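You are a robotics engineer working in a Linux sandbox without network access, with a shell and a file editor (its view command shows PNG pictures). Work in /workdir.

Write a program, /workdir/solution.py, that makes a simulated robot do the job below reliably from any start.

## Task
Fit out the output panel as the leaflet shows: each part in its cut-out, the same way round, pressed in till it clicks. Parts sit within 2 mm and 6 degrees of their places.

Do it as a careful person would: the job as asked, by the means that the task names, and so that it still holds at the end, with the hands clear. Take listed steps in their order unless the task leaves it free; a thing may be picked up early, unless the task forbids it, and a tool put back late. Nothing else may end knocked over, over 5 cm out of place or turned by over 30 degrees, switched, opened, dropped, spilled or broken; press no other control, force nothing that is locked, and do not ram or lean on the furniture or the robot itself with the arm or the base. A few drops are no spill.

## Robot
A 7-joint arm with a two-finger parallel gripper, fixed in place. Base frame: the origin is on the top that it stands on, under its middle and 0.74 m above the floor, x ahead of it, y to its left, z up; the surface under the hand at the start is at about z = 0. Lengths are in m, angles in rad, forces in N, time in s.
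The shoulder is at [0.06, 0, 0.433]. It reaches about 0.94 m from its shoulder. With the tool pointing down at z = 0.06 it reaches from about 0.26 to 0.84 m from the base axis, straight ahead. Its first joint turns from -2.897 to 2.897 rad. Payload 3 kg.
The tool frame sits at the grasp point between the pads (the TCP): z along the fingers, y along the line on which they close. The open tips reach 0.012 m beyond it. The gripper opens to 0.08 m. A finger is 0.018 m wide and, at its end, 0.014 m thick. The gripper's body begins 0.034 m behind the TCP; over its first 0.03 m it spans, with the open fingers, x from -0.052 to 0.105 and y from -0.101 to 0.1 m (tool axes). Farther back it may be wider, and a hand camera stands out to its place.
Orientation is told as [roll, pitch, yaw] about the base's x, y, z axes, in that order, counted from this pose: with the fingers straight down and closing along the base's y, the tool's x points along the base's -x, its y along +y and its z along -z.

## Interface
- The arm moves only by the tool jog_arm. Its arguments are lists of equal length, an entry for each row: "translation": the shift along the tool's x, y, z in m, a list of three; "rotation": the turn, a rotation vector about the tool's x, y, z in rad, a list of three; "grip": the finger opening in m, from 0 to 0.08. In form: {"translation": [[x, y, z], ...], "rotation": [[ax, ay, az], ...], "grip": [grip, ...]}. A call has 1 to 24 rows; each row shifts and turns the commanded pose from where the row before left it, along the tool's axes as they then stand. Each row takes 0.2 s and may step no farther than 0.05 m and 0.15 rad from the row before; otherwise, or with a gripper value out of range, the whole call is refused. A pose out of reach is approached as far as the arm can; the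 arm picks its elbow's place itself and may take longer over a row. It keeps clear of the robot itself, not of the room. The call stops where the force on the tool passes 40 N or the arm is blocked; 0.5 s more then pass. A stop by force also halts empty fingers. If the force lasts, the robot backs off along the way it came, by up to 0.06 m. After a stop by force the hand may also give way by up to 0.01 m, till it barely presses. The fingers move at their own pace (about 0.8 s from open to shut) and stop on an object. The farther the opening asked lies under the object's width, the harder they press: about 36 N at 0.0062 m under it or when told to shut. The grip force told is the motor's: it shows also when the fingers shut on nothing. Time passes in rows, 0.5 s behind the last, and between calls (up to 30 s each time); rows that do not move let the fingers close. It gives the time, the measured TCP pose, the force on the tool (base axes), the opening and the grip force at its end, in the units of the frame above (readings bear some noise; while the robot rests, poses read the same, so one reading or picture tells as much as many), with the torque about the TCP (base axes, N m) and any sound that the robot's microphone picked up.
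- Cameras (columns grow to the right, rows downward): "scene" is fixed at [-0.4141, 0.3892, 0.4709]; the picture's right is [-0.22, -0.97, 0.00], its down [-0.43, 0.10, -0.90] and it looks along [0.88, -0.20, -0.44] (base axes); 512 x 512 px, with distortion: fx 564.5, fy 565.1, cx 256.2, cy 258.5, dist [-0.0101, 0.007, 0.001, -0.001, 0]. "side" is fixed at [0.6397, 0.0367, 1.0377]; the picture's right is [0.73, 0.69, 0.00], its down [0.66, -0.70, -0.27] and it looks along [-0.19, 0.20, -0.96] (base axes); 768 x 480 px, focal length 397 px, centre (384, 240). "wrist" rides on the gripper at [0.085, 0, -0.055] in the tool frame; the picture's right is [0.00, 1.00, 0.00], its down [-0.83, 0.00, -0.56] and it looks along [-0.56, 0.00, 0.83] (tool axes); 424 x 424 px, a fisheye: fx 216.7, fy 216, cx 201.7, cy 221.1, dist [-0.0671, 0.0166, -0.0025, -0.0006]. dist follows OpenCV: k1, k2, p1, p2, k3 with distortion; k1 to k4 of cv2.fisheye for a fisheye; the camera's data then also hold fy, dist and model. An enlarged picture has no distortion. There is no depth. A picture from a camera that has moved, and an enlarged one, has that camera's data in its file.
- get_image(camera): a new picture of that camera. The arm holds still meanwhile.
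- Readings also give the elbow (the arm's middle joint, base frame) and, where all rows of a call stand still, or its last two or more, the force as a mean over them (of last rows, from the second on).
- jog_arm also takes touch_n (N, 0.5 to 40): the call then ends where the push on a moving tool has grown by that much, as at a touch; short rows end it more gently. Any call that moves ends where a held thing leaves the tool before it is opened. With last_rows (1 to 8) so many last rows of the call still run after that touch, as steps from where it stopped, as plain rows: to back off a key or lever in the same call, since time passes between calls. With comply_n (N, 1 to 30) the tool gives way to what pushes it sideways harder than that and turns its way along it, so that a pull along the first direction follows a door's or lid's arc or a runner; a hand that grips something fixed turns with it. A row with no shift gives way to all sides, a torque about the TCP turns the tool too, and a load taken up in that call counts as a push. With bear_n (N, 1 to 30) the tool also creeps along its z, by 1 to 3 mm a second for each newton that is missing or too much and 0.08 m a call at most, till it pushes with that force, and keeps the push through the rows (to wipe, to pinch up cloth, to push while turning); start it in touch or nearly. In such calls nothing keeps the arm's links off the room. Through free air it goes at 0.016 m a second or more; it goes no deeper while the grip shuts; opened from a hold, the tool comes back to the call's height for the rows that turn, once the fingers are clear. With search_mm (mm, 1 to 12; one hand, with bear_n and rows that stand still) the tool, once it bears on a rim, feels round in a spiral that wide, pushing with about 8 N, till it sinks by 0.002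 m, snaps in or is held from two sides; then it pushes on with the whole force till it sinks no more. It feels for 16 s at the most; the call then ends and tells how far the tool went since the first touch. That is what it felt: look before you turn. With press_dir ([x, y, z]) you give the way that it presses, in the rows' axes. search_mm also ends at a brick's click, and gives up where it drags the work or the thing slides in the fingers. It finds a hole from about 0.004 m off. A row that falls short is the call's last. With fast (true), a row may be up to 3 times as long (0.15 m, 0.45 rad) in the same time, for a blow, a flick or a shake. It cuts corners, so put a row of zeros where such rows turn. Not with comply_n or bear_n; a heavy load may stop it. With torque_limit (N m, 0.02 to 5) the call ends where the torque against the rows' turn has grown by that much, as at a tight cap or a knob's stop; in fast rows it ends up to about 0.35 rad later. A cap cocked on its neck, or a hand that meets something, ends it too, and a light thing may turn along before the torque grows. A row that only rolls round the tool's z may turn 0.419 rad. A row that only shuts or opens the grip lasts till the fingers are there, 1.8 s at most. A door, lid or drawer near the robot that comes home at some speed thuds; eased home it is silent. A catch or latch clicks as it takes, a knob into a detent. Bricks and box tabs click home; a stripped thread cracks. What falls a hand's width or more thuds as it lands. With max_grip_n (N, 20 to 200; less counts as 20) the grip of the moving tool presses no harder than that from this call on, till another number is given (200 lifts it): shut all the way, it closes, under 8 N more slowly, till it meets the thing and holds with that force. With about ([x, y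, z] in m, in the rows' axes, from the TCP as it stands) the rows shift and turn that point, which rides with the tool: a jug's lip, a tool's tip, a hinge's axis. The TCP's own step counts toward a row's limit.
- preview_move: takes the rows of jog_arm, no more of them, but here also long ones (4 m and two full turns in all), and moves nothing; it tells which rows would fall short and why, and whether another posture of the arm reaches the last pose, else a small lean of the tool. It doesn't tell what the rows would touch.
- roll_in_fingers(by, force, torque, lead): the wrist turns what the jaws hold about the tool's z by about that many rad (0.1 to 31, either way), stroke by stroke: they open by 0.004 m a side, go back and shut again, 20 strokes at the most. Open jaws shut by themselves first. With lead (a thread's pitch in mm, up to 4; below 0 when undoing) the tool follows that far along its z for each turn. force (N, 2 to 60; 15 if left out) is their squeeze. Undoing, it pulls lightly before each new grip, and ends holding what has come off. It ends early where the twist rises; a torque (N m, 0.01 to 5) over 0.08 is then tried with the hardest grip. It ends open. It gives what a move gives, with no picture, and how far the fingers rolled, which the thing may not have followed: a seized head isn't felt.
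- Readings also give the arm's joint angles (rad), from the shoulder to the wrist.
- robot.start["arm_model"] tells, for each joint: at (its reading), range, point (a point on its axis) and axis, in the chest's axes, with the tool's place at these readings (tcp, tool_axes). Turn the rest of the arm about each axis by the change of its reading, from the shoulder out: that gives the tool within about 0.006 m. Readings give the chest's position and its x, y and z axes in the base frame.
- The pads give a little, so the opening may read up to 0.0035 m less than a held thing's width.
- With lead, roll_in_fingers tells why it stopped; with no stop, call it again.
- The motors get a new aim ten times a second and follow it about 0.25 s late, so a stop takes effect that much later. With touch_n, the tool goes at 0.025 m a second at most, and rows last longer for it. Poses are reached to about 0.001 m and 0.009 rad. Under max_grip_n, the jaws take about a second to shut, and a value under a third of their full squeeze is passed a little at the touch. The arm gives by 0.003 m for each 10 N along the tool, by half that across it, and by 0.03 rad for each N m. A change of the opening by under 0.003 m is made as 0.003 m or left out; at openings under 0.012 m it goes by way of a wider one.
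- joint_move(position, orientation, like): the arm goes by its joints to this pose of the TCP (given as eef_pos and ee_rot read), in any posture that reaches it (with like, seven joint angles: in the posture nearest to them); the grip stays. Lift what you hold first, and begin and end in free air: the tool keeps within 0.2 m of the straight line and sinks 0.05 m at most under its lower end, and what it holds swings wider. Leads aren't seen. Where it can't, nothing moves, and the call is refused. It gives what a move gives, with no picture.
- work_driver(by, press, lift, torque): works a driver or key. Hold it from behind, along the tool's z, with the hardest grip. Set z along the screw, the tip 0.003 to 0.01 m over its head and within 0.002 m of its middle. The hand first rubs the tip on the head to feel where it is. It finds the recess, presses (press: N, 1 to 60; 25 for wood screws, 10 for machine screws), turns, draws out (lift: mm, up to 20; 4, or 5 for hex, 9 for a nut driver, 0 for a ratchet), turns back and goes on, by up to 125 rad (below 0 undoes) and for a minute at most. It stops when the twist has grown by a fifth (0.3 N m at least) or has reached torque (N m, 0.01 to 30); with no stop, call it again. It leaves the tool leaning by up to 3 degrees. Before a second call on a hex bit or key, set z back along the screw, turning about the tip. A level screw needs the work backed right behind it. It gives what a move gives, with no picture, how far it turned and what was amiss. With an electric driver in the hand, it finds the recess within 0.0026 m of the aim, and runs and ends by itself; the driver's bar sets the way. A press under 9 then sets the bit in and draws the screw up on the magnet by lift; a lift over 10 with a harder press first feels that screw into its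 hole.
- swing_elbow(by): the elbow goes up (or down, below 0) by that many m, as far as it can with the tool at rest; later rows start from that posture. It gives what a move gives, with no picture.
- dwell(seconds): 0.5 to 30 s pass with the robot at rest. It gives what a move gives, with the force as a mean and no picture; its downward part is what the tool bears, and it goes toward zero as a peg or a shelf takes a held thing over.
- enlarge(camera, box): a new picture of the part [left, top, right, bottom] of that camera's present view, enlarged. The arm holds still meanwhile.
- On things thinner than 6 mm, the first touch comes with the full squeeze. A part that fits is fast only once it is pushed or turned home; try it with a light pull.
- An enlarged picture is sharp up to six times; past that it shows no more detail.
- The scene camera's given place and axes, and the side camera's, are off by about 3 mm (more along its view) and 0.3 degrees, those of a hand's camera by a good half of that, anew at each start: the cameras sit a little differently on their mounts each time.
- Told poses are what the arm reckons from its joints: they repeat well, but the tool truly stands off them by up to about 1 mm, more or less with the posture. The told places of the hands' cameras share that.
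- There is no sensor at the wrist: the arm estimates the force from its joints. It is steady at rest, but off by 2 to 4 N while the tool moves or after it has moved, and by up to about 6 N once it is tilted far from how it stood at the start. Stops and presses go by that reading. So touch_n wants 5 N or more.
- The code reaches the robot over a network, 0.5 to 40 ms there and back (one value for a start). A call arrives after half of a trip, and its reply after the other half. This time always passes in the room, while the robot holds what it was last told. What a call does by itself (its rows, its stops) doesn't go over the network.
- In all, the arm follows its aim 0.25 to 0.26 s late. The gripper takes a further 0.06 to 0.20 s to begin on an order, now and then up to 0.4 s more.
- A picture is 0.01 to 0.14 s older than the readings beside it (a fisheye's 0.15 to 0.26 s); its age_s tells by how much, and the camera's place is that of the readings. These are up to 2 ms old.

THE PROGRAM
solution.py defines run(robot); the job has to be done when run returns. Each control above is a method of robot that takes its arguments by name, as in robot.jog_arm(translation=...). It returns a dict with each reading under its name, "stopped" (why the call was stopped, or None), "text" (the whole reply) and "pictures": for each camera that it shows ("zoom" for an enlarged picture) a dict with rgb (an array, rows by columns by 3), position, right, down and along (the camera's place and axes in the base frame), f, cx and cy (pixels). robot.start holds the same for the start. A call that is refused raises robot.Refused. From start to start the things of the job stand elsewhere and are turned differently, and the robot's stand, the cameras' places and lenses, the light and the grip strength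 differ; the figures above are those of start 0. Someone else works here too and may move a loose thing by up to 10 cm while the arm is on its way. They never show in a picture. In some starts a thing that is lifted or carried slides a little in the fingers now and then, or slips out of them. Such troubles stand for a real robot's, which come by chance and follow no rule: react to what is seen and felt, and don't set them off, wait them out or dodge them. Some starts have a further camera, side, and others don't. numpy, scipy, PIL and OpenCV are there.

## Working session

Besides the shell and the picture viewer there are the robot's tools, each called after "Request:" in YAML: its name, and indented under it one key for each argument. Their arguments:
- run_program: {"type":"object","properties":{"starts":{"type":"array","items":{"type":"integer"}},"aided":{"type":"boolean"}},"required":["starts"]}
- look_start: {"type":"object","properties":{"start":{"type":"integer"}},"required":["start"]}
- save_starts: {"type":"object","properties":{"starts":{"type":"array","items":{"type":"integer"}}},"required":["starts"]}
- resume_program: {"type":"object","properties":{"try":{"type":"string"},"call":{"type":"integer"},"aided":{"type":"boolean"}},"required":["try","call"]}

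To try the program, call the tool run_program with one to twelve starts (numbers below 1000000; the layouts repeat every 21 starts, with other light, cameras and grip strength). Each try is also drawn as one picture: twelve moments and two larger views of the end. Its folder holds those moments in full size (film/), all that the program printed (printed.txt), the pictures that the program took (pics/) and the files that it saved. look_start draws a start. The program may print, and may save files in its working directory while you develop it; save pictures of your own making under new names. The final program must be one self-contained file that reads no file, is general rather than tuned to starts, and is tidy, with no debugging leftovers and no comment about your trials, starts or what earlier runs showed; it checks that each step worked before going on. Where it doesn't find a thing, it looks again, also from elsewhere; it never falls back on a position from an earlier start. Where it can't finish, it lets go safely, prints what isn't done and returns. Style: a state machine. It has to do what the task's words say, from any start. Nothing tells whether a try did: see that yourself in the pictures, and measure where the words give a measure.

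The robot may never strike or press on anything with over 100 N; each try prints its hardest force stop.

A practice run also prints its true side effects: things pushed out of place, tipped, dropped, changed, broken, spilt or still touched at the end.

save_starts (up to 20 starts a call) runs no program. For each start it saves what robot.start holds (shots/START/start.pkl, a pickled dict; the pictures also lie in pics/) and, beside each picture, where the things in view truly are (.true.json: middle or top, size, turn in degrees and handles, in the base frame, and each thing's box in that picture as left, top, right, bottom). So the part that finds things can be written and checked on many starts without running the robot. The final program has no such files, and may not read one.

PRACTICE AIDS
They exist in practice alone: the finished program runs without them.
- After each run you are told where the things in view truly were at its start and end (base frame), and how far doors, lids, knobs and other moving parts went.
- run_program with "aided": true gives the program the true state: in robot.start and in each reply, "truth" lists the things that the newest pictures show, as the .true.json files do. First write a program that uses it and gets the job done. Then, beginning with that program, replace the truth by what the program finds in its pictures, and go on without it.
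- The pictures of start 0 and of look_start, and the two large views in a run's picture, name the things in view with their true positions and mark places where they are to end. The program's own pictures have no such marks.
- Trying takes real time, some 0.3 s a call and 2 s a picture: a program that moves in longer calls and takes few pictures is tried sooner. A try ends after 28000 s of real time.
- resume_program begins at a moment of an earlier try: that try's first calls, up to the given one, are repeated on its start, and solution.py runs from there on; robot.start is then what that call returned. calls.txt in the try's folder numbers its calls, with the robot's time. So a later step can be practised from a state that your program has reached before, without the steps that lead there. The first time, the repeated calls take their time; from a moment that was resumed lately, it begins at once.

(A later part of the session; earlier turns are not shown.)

Request:
run_program:
  starts: [4]

```text
start 4: the program ran to its end; ended at 726 s after 547 calls; force stops 1, the hardest at 40 N; side effects: none; picture: runs/013_start4/film.png
truly, at the start (base frame, m): mains outlet middle [0.296, -0.054, 0.028], turned -67.0 degrees; mains outlet middle [0.283, 0.064, 0.028], turned -45.0 degrees; volt meter middle [0.815, -0.278, 0.014], turned -115.0 degrees; charging module middle [0.736, -0.162, 0.024], turned -82.0 degrees; rocker switch middle [0.735, -0.247, 0.031], turned -45.0 degrees; reset breaker middle [0.582, -0.224, 0.024], turned -134.0 degrees; pilot lamp middle [0.585, -0.364, 0.008], turned -126.0 degrees; output panel middle [0.491, -0.081, 0.042], turned -45.0 degrees; output panel pallet middle [0.491, -0.081, 0.023], turned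 -45.0 degrees
truly, at the end (base frame, m): mains outlet middle [0.427, -0.019, 0.038], turned -45.0 degrees; mains outlet middle [0.468, -0.06, 0.038], turned -45.0 degrees; volt meter middle [0.533, -0.091, 0.039], turned -45.0 degrees; charging module middle [0.499, -0.125, 0.037], turned 135.0 degrees; rocker switch middle [0.576, -0.136, 0.041], turned -45.0 degrees; reset breaker middle [0.53, -0.157, 0.04], turned 142.0 degrees; pilot lamp middle [0.55, -0.178, 0.041], turned -35.0 degrees; output panel middle [0.492, -0.081, 0.042], turned -45.0 degrees; output panel pallet middle [0.492, -0.081, 0.023], turned -45.0 degrees; panel leaflet middle [0.734, 0.06, 0.133], turned -44.0 degrees
Fitted: mains outlet
Fitted: mains outlet
Fitted: volt meter
Fitted: charging module
Fitted: rocker switch
Fitted: pilot lamp
Fitted: reset breaker
All parts are fitted and have clicked home.
outF0 outF0 metT83 metT83 metF1 modT84 modF0 swiF0 lamT85 lamT85 lamF1 breT84 breF0 real=836
```

View /workdir/runs/013_start4/film.png

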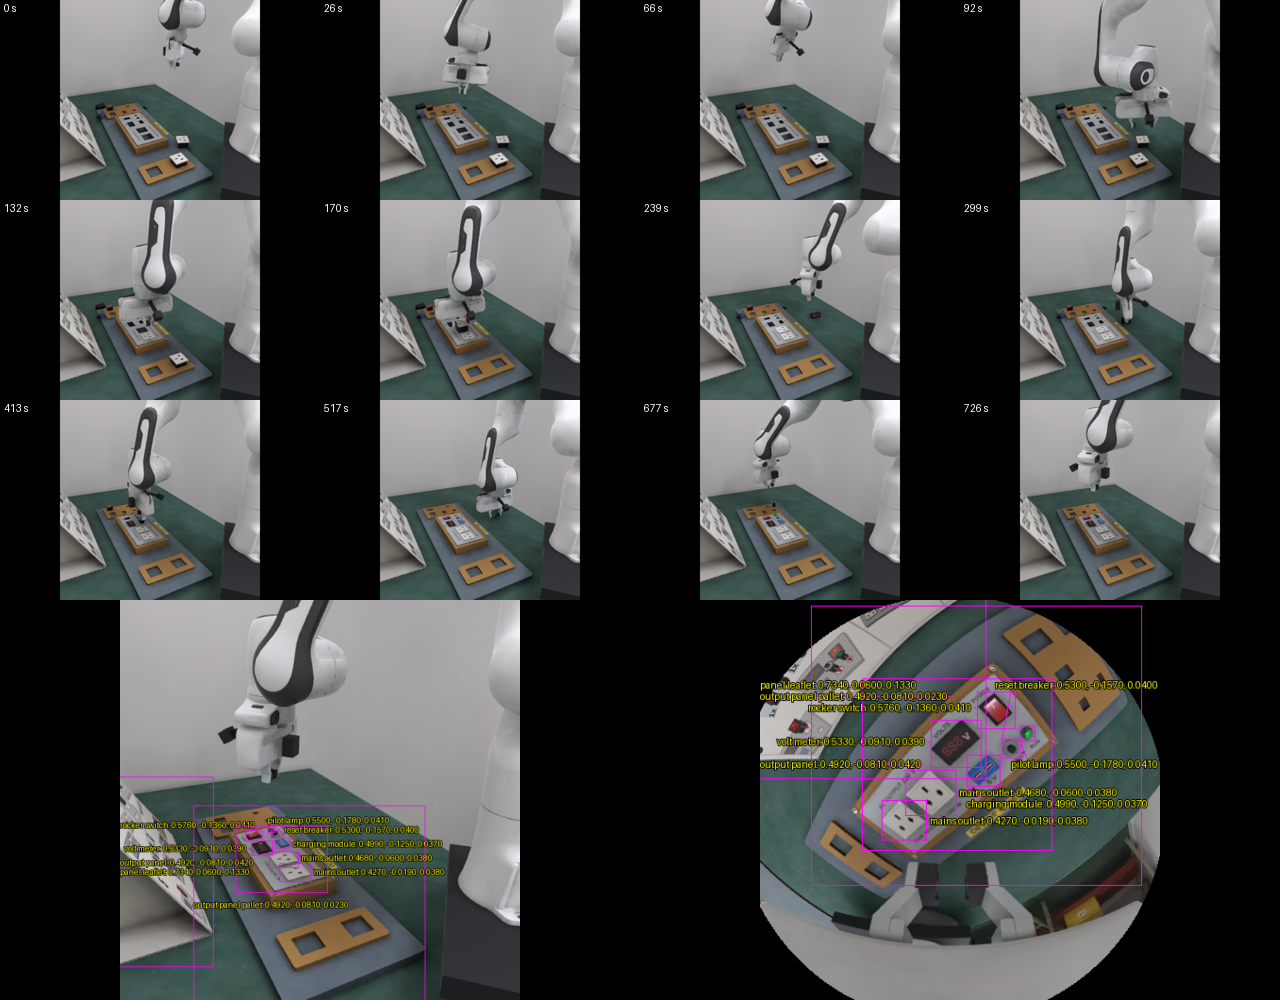

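```bash
cd /workdir; wc runs/013_start4/log.txt; sed -n 1,175p runs/013_start4/log.txt | cut -c1-230
```

```text
   989  17666 118204 runs/013_start4/log.txt
== rise real=0 #0 
  #1 jog_arm t=1.1 real=0+0.9 {'n': 3, 'g': 0.0} [0.3836, -0.2659, 0.3804] F=[0.7, -2.1, -1.6] op=0.0 
        line ok=True err=[-0.2   0.2   0.4  -0.   -0.17 -0.11]
== locate_pallet real=1 #1 
  #2 dwell t=2.2 real=1+0.7 {'seconds': 0.5} [0.3837, -0.266, 0.38] F=[0.6, -1.9, -1.6] op=0.0 {'mean force': [0.49, -1.89, -1.61]}
  #3 get_image t=None real=2+0.6 {'camera': 'wrist'} None F=None op=None {'taken': ''}
     fit panel n=1 free=110001 d=[-2.19 -1.38  0.01 -0.   -0.   -1.1 ] sup=0.80
== locate_leaflet real=3 #3 
  #4 joint_move t=4.9 real=3+1.9 {} [0.5594, 0.0414, 0.4816] F=[1.4, -0.9, -2.0] op=0.0 dq=0.02 q=[0.12, -0.21, -0.04, 2.18, 0.01, 1.11, -0.18] 
  #5 dwell t=5.9 real=5+0.7 {'seconds': 0.5} [0.5594, 0.0413, 0.4816] F=[1.3, -0.9, -1.8] op=0.0 {'mean force': [1.28, -0.88, -1.87]}
  #6 enlarge t=None real=5+1.0 {'camera': 'wrist', 'box': [169, 58, 322, 219]} None F=None op=None {'1.61 times; it has an f, cx and cy of its own': ''}
  #7 enlarge t=None real=6+0.7 {'camera': 'wrist', 'box': [82, 114, 232, 259]} None F=None op=None {'2.23 times; it has an f, cx and cy of its own': ''}
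  #8 joint_move t=10.6 real=7+3.3 {} [0.7095, 0.059, 0.4812] F=[-0.2, -1.5, 0.3] op=0.0 dq=0.03 q=[0.06, 0.35, 0.04, 1.46, -0.01, 1.4, -3.04] 
  #9 dwell t=11.6 real=10+0.7 {'seconds': 0.5} [0.7094, 0.0591, 0.4814] F=[-0.1, -1.5, 0.3] op=0.0 {'mean force': [-0.15, -1.47, 0.27]}
  #10 enlarge t=None real=11+0.8 {'camera': 'wrist', 'box': [91, 120, 242, 269]} None F=None op=None {'2.31 times; it has an f, cx and cy of its own': ''}
  #11 enlarge t=None real=12+0.6 {'camera': 'wrist', 'box': [163, 45, 315, 208]} None F=None op=None {'1.47 times; it has an f, cx and cy of its own': ''}
     fit panel n=4 free=110001 d=[ 5.99  7.99 -0.33 -0.07  0.   -1.12] sup=0.82
== measure_panel real=13 #11 
  #12 joint_move t=14.0 real=13+1.6 {} [0.5253, -0.093, 0.1953] F=[1.1, -0.1, 0.9] op=0.0 dq=0.02 q=[-0.27, 0.31, 0.07, 2.31, -0.01, 0.76, -3.08] 
  #13 dwell t=15.0 real=14+0.7 {'seconds': 0.5} [0.525, -0.0929, 0.1949] F=[1.8, -0.8, 1.1] op=0.0 {'mean force': [1.81, -0.75, 1.07]}
  #14 enlarge t=None real=15+0.7 {'camera': 'wrist', 'box': [123, 161, 228, 262]} None F=None op=None {'3.74 times; it has an f, cx and cy of its own': ''}
  #15 enlarge t=None real=16+0.6 {'camera': 'wrist', 'box': [172, 64, 297, 193]} None F=None op=None {'2.12 times; it has an f, cx and cy of its own': ''}
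  #16 joint_move t=19.7 real=16+3.3 {} [0.5041, -0.0842, 0.1987] F=[2.0, -1.5, 0.0] op=0.0 dq=0.02 q=[-0.15, 0.19, -0.03, 2.55, 0.02, 0.42, -0.2] 
  #17 dwell t=20.8 real=20+1.0 {'seconds': 0.5} [0.5041, -0.0843, 0.1986] F=[2.1, -1.6, 0.1] op=0.0 {'mean force': [2.05, -1.6, 0.03]}
  #18 enlarge t=None real=21+0.6 {'camera': 'wrist', 'box': [184, 76, 302, 192]} None F=None op=None {'2.44 times; it has an f, cx and cy of its own': ''}
  #19 enlarge t=None real=21+0.5 {'camera': 'wrist', 'box': [107, 158, 218, 265]} None F=None op=None {'3.43 times; it has an f, cx and cy of its own': ''}
  #20 joint_move t=24.7 real=22+2.7 {} [0.4954, -0.1475, 0.1847] F=[0.7, -1.2, 0.8] op=0.0 dq=0.01 q=[-0.6, 0.32, 0.16, 2.36, 0.56, 0.76, -2.48] 
  #21 dwell t=25.7 real=24+0.7 {'seconds': 0.5} [0.495, -0.1478, 0.1846] F=[0.2, -0.8, 1.5] op=0.0 {'mean force': [0.2, -0.81, 1.5]}
  #22 enlarge t=None real=25+1.0 {'camera': 'wrist', 'box': [187, 148, 290, 249]} None F=None op=None {'3.68 times; it has an f, cx and cy of its own': ''}
  #23 enlarge t=None real=26+0.6 {'camera': 'wrist', 'box': [91, 80, 220, 211]} None F=None op=None {'2.23 times; it has an f, cx and cy of its own': ''}
  #24 joint_move t=27.3 real=27+1.2 {} [0.4926, -0.0768, 0.1986] F=[0.0, -1.9, 1.1] op=0.0 dq=0.03 q=[-0.11, 0.16, -0.07, 2.6, -0.01, 0.38, -1.99] 
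  #25 dwell t=28.3 real=28+0.7 {'seconds': 0.5} [0.4927, -0.0769, 0.1986] F=[0.0, -1.8, 1.2] op=0.0 {'mean force': [0.04, -1.87, 1.13]}
  #26 enlarge t=None real=29+0.6 {'camera': 'wrist', 'box': [173, 164, 283, 271]} None F=None op=None {'3.57 times; it has an f, cx and cy of its own': ''}
  #27 enlarge t=None real=29+0.6 {'camera': 'wrist', 'box': [114, 62, 229, 183]} None F=None op=None {'2.23 times; it has an f, cx and cy of its own': ''}
== choose real=30 #27 
== search real=30 #27 
  #28 joint_move t=30.7 real=30+1.6 {} [0.357, 0.0945, 0.3211] F=[0.6, -0.2, -1.3] op=0.0 dq=0.03 q=[0.35, -0.56, -0.06, 2.92, -0.02, 0.83, -2.82] 
  #29 dwell t=31.7 real=32+0.7 {'seconds': 0.5} [0.3574, 0.0943, 0.3211] F=[0.7, -0.1, -1.3] op=0.0 {'mean force': [0.66, -0.11, -1.29]}
  #30 enlarge t=None real=32+0.9 {'camera': 'wrist', 'box': [150, 163, 263, 277]} None F=None op=None {'3.48 times; it has an f, cx and cy of its own': ''}
  #31 enlarge t=None real=33+0.5 {'camera': 'wrist', 'box': [76, 106, 193, 222]} None F=None op=None {'2.62 times; it has an f, cx and cy of its own': ''}
  #32 enlarge t=None real=34+0.5 {'camera': 'wrist', 'box': [212, 112, 328, 227]} None F=None op=None {'2.68 times; it has an f, cx and cy of its own': ''}
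  #33 enlarge t=None real=34+0.5 {'camera': 'wrist', 'box': [139, 24, 259, 152]} None F=None op=None {'1.64 times; it has an f, cx and cy of its own': ''}
  #34 joint_move t=38.7 real=35+4.9 {} [0.2749, 0.166, 0.4285] F=[1.2, -0.6, -2.2] op=0.0 dq=0.01 q=[0.63, -0.93, 0.06, 2.85, -0.01, 1.23, 1.71] 
  #35 dwell t=39.7 real=40+1.0 {'seconds': 0.5} [0.2749, 0.166, 0.4285] F=[1.2, -0.5, -2.3] op=0.0 {'mean force': [1.22, -0.53, -2.24]}
  #36 enlarge t=None real=41+0.5 {'camera': 'wrist', 'box': [104, 90, 200, 185]} None F=None op=None {'3.10 times; it has an f, cx and cy of its own': ''}
  #37 enlarge t=None real=41+0.5 {'camera': 'wrist', 'box': [183, 66, 280, 162]} None F=None op=None {'2.76 times; it has an f, cx and cy of its own': ''}
  #38 enlarge t=None real=42+0.5 {'camera': 'wrist', 'box': [127, 156, 219, 245]} None F=None op=None {'4.25 times; it has an f, cx and cy of its own': ''}
  #39 enlarge t=None real=42+0.5 {'camera': 'wrist', 'box': [201, 139, 293, 230]} None F=None op=None {'4.00 times; it has an f, cx and cy of its own': ''}
  #40 joint_move t=41.2 real=43+1.0 {} [0.3349, 0.225, 0.4287] F=[0.7, -1.4, -0.4] op=0.0 dq=0.05 q=[0.64, -0.59, 0.05, 2.65, 0.03, 1.1, 1.68] 
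  #41 joint_move t=47.6 real=44+4.5 {} [0.3147, -0.0869, 0.2656] F=[0.4, -1.6, 1.1] op=0.0 dq=0.03 q=[-0.5, -0.36, -0.07, 2.93, 0.53, 0.95, -2.52] 
  #42 dwell t=48.6 real=48+1.0 {'seconds': 0.5} [0.3147, -0.0868, 0.2656] F=[0.4, -1.6, 1.1] op=0.0 {'mean force': [0.41, -1.58, 1.17]}
  #43 enlarge t=None real=49+0.5 {'camera': 'wrist', 'box': [213, 104, 327, 223]} None F=None op=None {'2.61 times; it has an f, cx and cy of its own': ''}
  #44 enlarge t=None real=50+0.5 {'camera': 'wrist', 'box': [148, 147, 249, 248]} None F=None op=None {'3.90 times; it has an f, cx and cy of its own': ''}
  #45 enlarge t=None real=50+0.6 {'camera': 'wrist', 'box': [137, 21, 275, 180]} None F=None op=None {'1.37 times; it has an f, cx and cy of its own': ''}
  #46 enlarge t=None real=51+0.6 {'camera': 'wrist', 'box': [78, 111, 193, 226]} None F=None op=None {'2.72 times; it has an f, cx and cy of its own': ''}
     found 12 views ['outlet(-157.7,-118.7,29.1 t1)', 'outlet(-249.8,-44.5,29.2 t1)'] left [] 2.9s
== choose real=54 #46 
== search real=54 #46 
  #47 joint_move t=54.6 real=54+4.1 {} [0.6828, -0.3158, 0.322] F=[1.2, -0.2, -0.3] op=0.0 dq=0.00 q=[-0.54, 0.58, 0.07, 1.52, -0.0, 1.06, -2.04] 
  #48 dwell t=55.7 real=58+1.0 {'seconds': 0.5} [0.6822, -0.3157, 0.3215] F=[1.0, -0.5, -0.2] op=0.0 {'mean force': [0.92, -0.43, -0.21]}
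  #49 enlarge t=None real=59+0.5 {'camera': 'wrist', 'box': [212, 105, 328, 223]} None F=None op=None {'2.62 times; it has an f, cx and cy of its own': ''}
  #50 enlarge t=None real=60+0.6 {'camera': 'wrist', 'box': [144, 163, 255, 276]} None F=None op=None {'3.53 times; it has an f, cx and cy of its own': ''}
  #51 enlarge t=None real=60+0.5 {'camera': 'wrist', 'box': [146, 25, 266, 153]} None F=None op=None {'1.65 times; it has an f, cx and cy of its own': ''}
  #52 enlarge t=None real=61+0.4 {'camera': 'wrist', 'box': [76, 112, 193, 228]} None F=None op=None {'2.67 times; it has an f, cx and cy of its own': ''}
  #53 joint_move t=60.6 real=61+3.3 {} [0.673, -0.2311, 0.3217] F=[0.5, -0.2, -1.1] op=0.0 dq=0.03 q=[-0.24, 0.42, -0.13, 1.79, 0.01, 0.91, 0.95] 
  #54 dwell t=61.6 real=64+1.0 {'seconds': 0.5} [0.6729, -0.2312, 0.3215] F=[0.5, -0.2, -1.2] op=0.0 {'mean force': [0.49, -0.23, -1.16]}
  #55 enlarge t=None real=65+0.5 {'camera': 'wrist', 'box': [75, 95, 193, 210]} None F=None op=None {'2.49 times; it has an f, cx and cy of its own': ''}
  #56 enlarge t=None real=66+0.5 {'camera': 'wrist', 'box': [164, 31, 284, 157]} None F=None op=None {'1.68 times; it has an f, cx and cy of its own': ''}
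  #57 enlarge t=None real=66+0.4 {'camera': 'wrist', 'box': [127, 161, 238, 272]} None F=None op=None {'3.52 times; it has an f, cx and cy of its own': ''}
  #58 enlarge t=None real=67+0.5 {'camera': 'wrist', 'box': [211, 122, 325, 235]} None F=None op=None {'2.83 times; it has an f, cx and cy of its own': ''}
  #59 joint_move t=65.0 real=67+2.3 {} [0.5627, -0.2716, 0.3002] F=[0.9, -0.9, -1.3] op=0.0 dq=0.02 q=[-0.36, 0.17, -0.13, 2.31, 0.41, 0.42, -0.84] 
  #60 dwell t=66.0 real=70+0.7 {'seconds': 0.5} [0.5628, -0.2716, 0.3001] F=[0.9, -0.9, -1.4] op=0.0 {'mean force': [0.89, -0.9, -1.35]}
  #61 enlarge t=None real=70+0.8 {'camera': 'wrist', 'box': [134, 19, 262, 164]} None F=None op=None {'1.43 times; it has an f, cx and cy of its own': ''}
  #62 enlarge t=None real=71+0.6 {'camera': 'wrist', 'box': [212, 112, 328, 226]} None F=None op=None {'2.68 times; it has an f, cx and cy of its own': ''}
  #63 enlarge t=None real=72+0.4 {'camera': 'wrist', 'box': [76, 106, 192, 222]} None F=None op=None {'2.63 times; it has an f, cx and cy of its own': ''}
  #64 enlarge t=None real=72+0.5 {'camera': 'wrist', 'box': [153, 156, 259, 262]} None F=None op=None {'3.75 times; it has an f, cx and cy of its own': ''}
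     found 12 views ['meter(367.5,89.3,14.9 t82?)', 'lamp(265.5,-134.3,7.5 t85)', 'breaker(164.9,-36.9,22.6 t85)', 'module(229.9,115.8,24.2 t83)', 'switch(289.7,54.7,30.8 t1)'] left [] 5.0s
== choose real=78 #64 
== inspect real=78 #64 outlet(-157.7,-118.7,29.1 t1)
  #65 joint_move t=75.0 real=78+6.2 {} [0.3169, -0.0432, 0.1316] F=[0.7, -2.1, -0.5] op=0.0 dq=0.02 q=[0.16, 0.22, 0.01, 2.93, 1.33, -0.01, 1.46] 
  #66 dwell t=76.1 real=84+1.0 {'seconds': 0.5} [0.3171, -0.0432, 0.1315] F=[1.0, -2.0, -0.3] op=0.0 {'mean force': [0.99, -2.02, -0.35]}
  #67 enlarge t=None real=85+0.6 {'camera': 'wrist', 'box': [148, 167, 257, 275]} None F=None op=None {'3.69 times; it has an f, cx and cy of its own': ''}
  #68 joint_move t=80.6 real=86+3.2 {} [0.2764, -0.042, 0.1311] F=[0.5, -0.6, -0.4] op=0.0 dq=0.02 q=[0.18, 0.24, -0.0, 2.89, 2.04, -0.01, -1.33] 
  #69 dwell t=81.7 real=89+1.1 {'seconds': 0.5} [0.2764, -0.0421, 0.131] F=[0.6, -0.6, -0.4] op=0.0 {'mean force': [0.53, -0.58, -0.46]}
  #70 enlarge t=None real=90+0.5 {'camera': 'wrist', 'box': [146, 167, 257, 276]} None F=None op=None {'3.62 times; it has an f, cx and cy of its own': ''}
  #71 joint_move t=84.8 real=91+2.2 {} [0.3191, -0.0945, 0.1229] F=[0.2, -1.4, -0.8] op=0.0 dq=0.05 q=[-0.13, 0.21, -0.13, 2.88, 0.75, 0.29, -3.1] 
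  #72 dwell t=85.8 real=93+0.7 {'seconds': 0.5} [0.3192, -0.0945, 0.123] F=[0.3, -1.5, -0.7] op=0.0 {'mean force': [0.31, -1.45, -0.7]}
  #73 enlarge t=None real=93+0.9 {'camera': 'wrist', 'box': [147, 166, 258, 276]} None F=None op=None {'3.62 times; it has an f, cx and cy of its own': ''}
     found 3 views ['outlet(-158.4,-118.5,27.9 t0)'] left [] 0.5s
== plan real=95 #73 outlet(-158.4,-118.5,27.9 t0)
== reach real=95 #73 outlet(-158.4,-118.5,27.9 t0)
     move F0 w=46 open=58 at=[ 0.  0. 32.] tw=0 tilt 0->0 lean 0 to [-90.  -2.  33.] cost 0.4+2.1 lane=[0. 0. 1.]
  #74 jog_arm t=87.7 real=95+1.3 {'n': 1, 'g': 0.058} [0.3192, -0.0945, 0.1229] F=[0.3, -1.5, -0.8] op=0.0578 {'mean force': [0.32, -1.44, -0.74]}
  #75 joint_move t=91.7 real=96+2.8 {} [0.2963, -0.0535, 0.1057] F=[0.8, -1.5, -1.0] op=0.0578 dq=0.03 q=[0.18, 0.37, -0.07, 2.79, 2.02, 0.04, -0.72] 
  #76 dwell t=92.7 real=99+1.0 {'seconds': 0.5} [0.2961, -0.0538, 0.1058] F=[1.0, -0.9, -0.7] op=0.0578 {'mean force': [0.98, -0.92, -0.66]}
  #77 enlarge t=None real=100+0.5 {'camera': 'wrist', 'box': [141, 153, 264, 276]} None F=None op=None {'3.19 times; it has an f, cx and cy of its own': ''}
     fit part n=1 free=111000 d=[ 0.6  -0.26 -0.98 -0.   -0.   -0.  ] sup=0.95
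     still_there True 2061/2221
  #78 jog_arm t=93.6 real=100+0.6 {'n': 1, 'g': 0.058} [0.2959, -0.0533, 0.0908] F=[0.4, -0.3, -0.5] op=0.0578 
        line ok=True err=[ 0.21  0.13 -0.2   0.07 -0.02 -0.11]
  #79 jog_arm t=95.9 real=101+1.6 {'touch_n': 10, 'n': 9, 'g': 0.058} [0.2959, -0.0537, 0.0457] F=[0.5, -1.1, -0.3] op=0.0578 
        line ok=True err=[ 0.24 -0.26 -0.3   0.07 -0.02 -0.11]
  #80 dwell t=97.0 real=103+0.7 {'seconds': 0.5} [0.2958, -0.0537, 0.0459] F=[0.4, -1.1, -0.3] op=0.0578 {'mean force': [0.46, -1.1, -0.32]}
  #81 enlarge t=None real=103+0.8 {'camera': 'wrist', 'box': [124, 188, 283, 361]} None F=None op=None {'1.93 times; it has an f, cx and cy of its own': ''}
     fit part n=2 free=111111 d=[-0.23  0.    0.06 -0.16 -0.6  -0.06] sup=0.95
     still_there True 1845/2071
== grip real=104 #81 outlet(-158.8,-118.6,28.8 t0)
  #82 jog_arm t=98.4 real=104+1.7 {'max_grip_n': 30.0, 'n': 1, 'g': 0.0} [0.2958, -0.0537, 0.0459] F=[0.5, -1.1, 0.0] op=0.0451 {'mean force': [0.46, -1.1, -0.22]}
  #83 jog_arm t=101.8 real=106+4.5 {'touch_n': 15, 'n': 13, 'g': 0.0} [0.2962, -0.054, 0.1063] F=[0.0, -1.8, -2.2] op=0.0451 
        line ok=True err=[ 0.03 -0.13  0.3   0.12 -0.13 -0.11]
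== carry_over real=111 #83 outlet(-158.8,-118.6,28.8 t0)
  #84 dwell t=102.8 real=111+1.3 {'seconds': 0.5} [0.296, -0.0539, 0.1061] F=[-0.1, -1.8, -2.4] op=0.0451 {'mean force': [-0.15, -1.73, -2.41]}
  #85 enlarge t=None real=112+0.9 {'camera': 'wrist', 'box': [124, 189, 283, 362]} None F=None op=None {'1.92 times; it has an f, cx and cy of its own': ''}
     fit part n=1 free=110010 d=[ 0.77 -0.19  0.    0.    0.14 -0.  ] sup=0.86
     fit part n=1 free=111010 d=[-0.93  0.08  0.69  0.   -0.4  -0.  ] sup=0.98
  #86 joint_move t=106.3 real=113+4.5 {} [0.4272, -0.0194, 0.125] F=[-0.4, -1.6, -2.6] op=0.0451 dq=0.01 q=[-0.05, 0.3, -0.0, 2.78, -0.01, 0.06, 0.74] 
  #87 dwell t=107.4 real=117+1.2 {'seconds': 0.5} [0.4271, -0.0196, 0.125] F=[-0.4, -1.6, -2.6] op=0.0451 {'mean force': [-0.38, -1.64, -2.6]}
  #88 enlarge t=None real=119+0.6 {'camera': 'wrist', 'box': [123, 186, 285, 360]} None F=None op=None {'1.92 times; it has an f, cx and cy of its own': ''}
     fit part n=1 free=110010 d=[-0.88  0.01  0.   -0.   -0.98  0.  ] sup=0.68
     fit part n=1 free=111010 d=[-0.4   0.03  0.57 -0.    0.37  0.  ] sup=0.76
== line_up real=119 #88 outlet(-89.7,-1.9,107.8 t2)
  #89 enlarge t=None real=119+0.4 {'camera': 'wrist', 'box': [125, 138, 282, 295]} None F=None op=None {'2.39 times; it has an f, cx and cy of its own': ''}
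     fit panel n=1 free=111001 d=[ 0.69 -0.03 -0.9   0.   -0.    0.05] sup=0.99
  #90 jog_arm t=109.8 real=120+3.2 {'touch_n': 10, 'n': 9, 'g': 0.0} [0.4267, -0.0195, 0.0831] F=[-0.8, -2.7, -1.0] op=0.0451 
        line ok=True err=[ 0.08 -0.19  0.55  0.16  0.01 -0.09]
  #91 dwell t=110.8 real=123+1.6 {'seconds': 0.5} [0.4267, -0.0193, 0.0833] F=[-0.6, -2.7, -1.0] op=0.0451 {'mean force': [-0.69, -2.7, -1.07]}
  #92 enlarge t=None real=124+0.6 {'camera': 'wrist', 'box': [124, 188, 284, 360]} None F=None op=None {'1.95 times; it has an f, cx and cy of its own': ''}
     fit part n=1 free=110010 d=[ 0.82 -0.27  0.    0.    1.14 -0.  ] sup=0.83
     fit part n=1 free=111010 d=[-0.8   0.26  0.64 -0.   -0.3  -0.  ] sup=0.92
  #93 enlarge t=None real=125+0.6 {'camera': 'wrist', 'box': [111, 158, 296, 350]} None F=None op=None {'1.77 times; it has an f, cx and cy of its own': ''}
     fit panel n=1 free=111001 d=[ 0.25  0.07 -0.1   0.    0.   -0.05] sup=0.93
  #94 jog_arm t=111.7 real=126+1.0 {'touch_n': 10, 'n': 1, 'g': 0.0} [0.427, -0.0197, 0.0826] F=[0.0, -1.7, -1.3] op=0.0451 
        line ok=True err=[ 0.05 -0.45  0.69  0.2   0.05 -0.26]
  #95 dwell t=112.7 real=126+1.2 {'seconds': 0.5} [0.4271, -0.0197, 0.0826] F=[-0.2, -1.7, -1.4] op=0.0451 {'mean force': [-0.21, -1.69, -1.36]}
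  #96 enlarge t=None real=128+0.6 {'camera': 'wrist', 'box': [123, 186, 284, 360]} None F=None op=None {'1.93 times; it has an f, cx and cy of its own': ''}
     fit part n=1 free=110010 d=[-0.23 -0.01  0.    0.   -0.58 -0.  ] sup=0.80
     fit part n=1 free=111010 d=[-0.64  0.21  0.62 -0.    0.03 -0.  ] sup=0.85
  #97 enlarge t=None real=128+0.6 {'camera': 'wrist', 'box': [110, 156, 297, 350]} None F=None op=None {'1.75 times; it has an f, cx and cy of its own': ''}
     fit panel n=1 free=111001 d=[ 0.02 -0.08 -0.01  0.    0.   -0.02] sup=0.90
  #98 jog_arm t=113.6 real=129+0.9 {'touch_n': 10, 'n': 1, 'g': 0.0} [0.427, -0.0185, 0.0821] F=[0.9, -2.8, -1.0] op=0.0451 
        line ok=True err=[ 0.22  0.29  0.13  0.04  0.37 -0.16]
  #99 dwell t=114.6 real=130+1.2 {'seconds': 0.5} [0.427, -0.0189, 0.0823] F=[0.8, -3.0, -1.0] op=0.0451 {'mean force': [0.86, -2.96, -0.97]}
  #100 enlarge t=None real=131+0.5 {'camera': 'wrist', 'box': [123, 186, 285, 360]} None F=None op=None {'1.92 times; it has an f, cx and cy of its own': ''}
     fit part n=1 free=110010 d=[ 0.2   0.25  0.    0.    0.37 -0.  ] sup=0.89
     fit part n=1 free=111010 d=[-0.51  0.04  0.41  0.   -0.2  -0.  ] sup=0.93
  #101 enlarge t=None real=132+0.6 {'camera': 'wrist', 'box': [110, 158, 296, 351]} None F=None op=None {'1.75 times; it has an f, cx and cy of its own': ''}
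     fit panel n=1 free=111001 d=[ 0.05 -0.06  0.01  0.   -0.   -0.01] sup=0.90
  #102 jog_arm t=115.4 real=132+1.0 {'touch_n': 10, 'n': 1, 'g': 0.0} [0.426, -0.0198, 0.0824] F=[1.1, -2.6, 0.2] op=0.0451 
        line ok=True err=[-0.52 -0.42  0.07  0.06 -0.1  -0.29]
  #103 dwell t=116.5 real=133+1.3 {'seconds': 0.5} [0.4263, -0.0196, 0.0825] F=[1.1, -2.6, 0.1] op=0.0451 {'mean force': [1.07, -2.6, 0.22]}
  #104 enlarge t=None real=135+0.9 {'camera': 'wrist', 'box': [122, 186, 284, 360]} None F=None op=None {'1.93 times; it has an f, cx and cy of its own': ''}
     fit part n=1 free=110010 d=[-0.04 -0.36  0.    0.   -0.45 -0.  ] sup=0.80
     fit part n=1 free=111010 d=[-0.67  0.23  0.58  0.   -0.14 -0.  ] sup=0.85
== insert real=136 #104 outlet(-91.2,-2.8,65.3 t1)
  #105 jog_arm t=120.0 real=136+4.9 {'touch_n': 12, 'n': 15, 'g': 0.0} [0.4266, -0.019, 0.066] F=[1.8, -1.3, 0.3] op=0.0451 
        line ok=True err=[-0.46  0.3   0.85  0.06  0.23 -0.17]
  #106 jog_arm t=121.0 real=140+0.9 {'n': 1, 'g': 0.053} [0.4266, -0.019, 0.0659] F=[1.9, -1.2, 0.6] op=0.0531 {'mean force': [1.87, -1.24, 0.57]}
== press real=141 #106 outlet(-91.2,-2.8,65.3 t1)
  #107 jog_arm t=121.9 real=141+0.7 {'n': 2, 'g': 0.053} [0.4257, -0.0191, 0.0879] F=[0.4, -0.4, -1.4] op=0.0531 
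        line ok=True err=[-0.9 -0.1  0.   0.   0.   0. ]
  #108 jog_arm t=124.3 real=142+1.6 {'n': 1, 'g': 0.0} [0.4258, -0.019, 0.0879] F=[0.4, -0.6, -1.6] op=0.0 {'mean force': [0.42, -0.66, -1.64]}
  #109 jog_arm t=125.0 real=144+0.9 {'n': 1, 'g': 0.0} [0.4248, -0.0184, 0.0879] F=[0.6, -1.9, -1.8] op=0.0 
        line ok=True err=[ 0.22 -0.77  0.    0.14 -0.25  0.28]
  #110 jog_arm t=126.4 real=144+1.0 {'touch_n': 10, 'n': 4, 'g': 0.0} [0.4243, -0.0183, 0.0694] F=[0.6, -1.7, -0.6] op=0.0 
        line ok=True err=[-0.28 -0.67  0.19  0.14 -0.25  0.28]
  #111 jog_arm t=129.3 real=146+4.2 {'touch_n': 30, 'n': 13, 'g': 0.0} [0.4242, -0.0183, 0.0646] F=[-0.4, -2.2, 0.7] op=0.0 {'stopped': "stopped in row 12: the force on the tool changed by as much as was asked; the commanded pose 
        line ok=False err=[-0.38 -0.67 13.39 -0.22 -0.54  0.22]
  #112 jog_arm t=130.6 real=150+1.2 {'n': 3, 'g': 0.0} [0.4246, -0.0176, 0.1094] F=[-0.4, -1.3, -1.5] op=0.0 
        line ok=True err=[ 0.02  0.03 -0.81  0.14  0.15 -0.29]
== verify real=151 #112 outlet(-91.2,-2.8,65.3 t1)
  #113 dwell t=131.7 real=151+0.7 {'seconds': 0.5} [0.4246, -0.0176, 0.1094] F=[-0.2, -1.4, -1.4] op=0.0 {'mean force': [-0.21, -1.35, -1.43]}
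  #114 enlarge t=None real=152+0.9 {'camera': 'wrist', 'box': [141, 162, 267, 289]} None F=None op=None {'3.08 times; it has an f, cx and cy of its own': ''}
     fit part n=1 free=110001 d=[ 0.08  0.1   0.   -0.   -0.    0.04] sup=0.92
     sits_right mains outlet True
== choose real=153 #114 outlet(-90.0,-2.0,38.0 t0)
```

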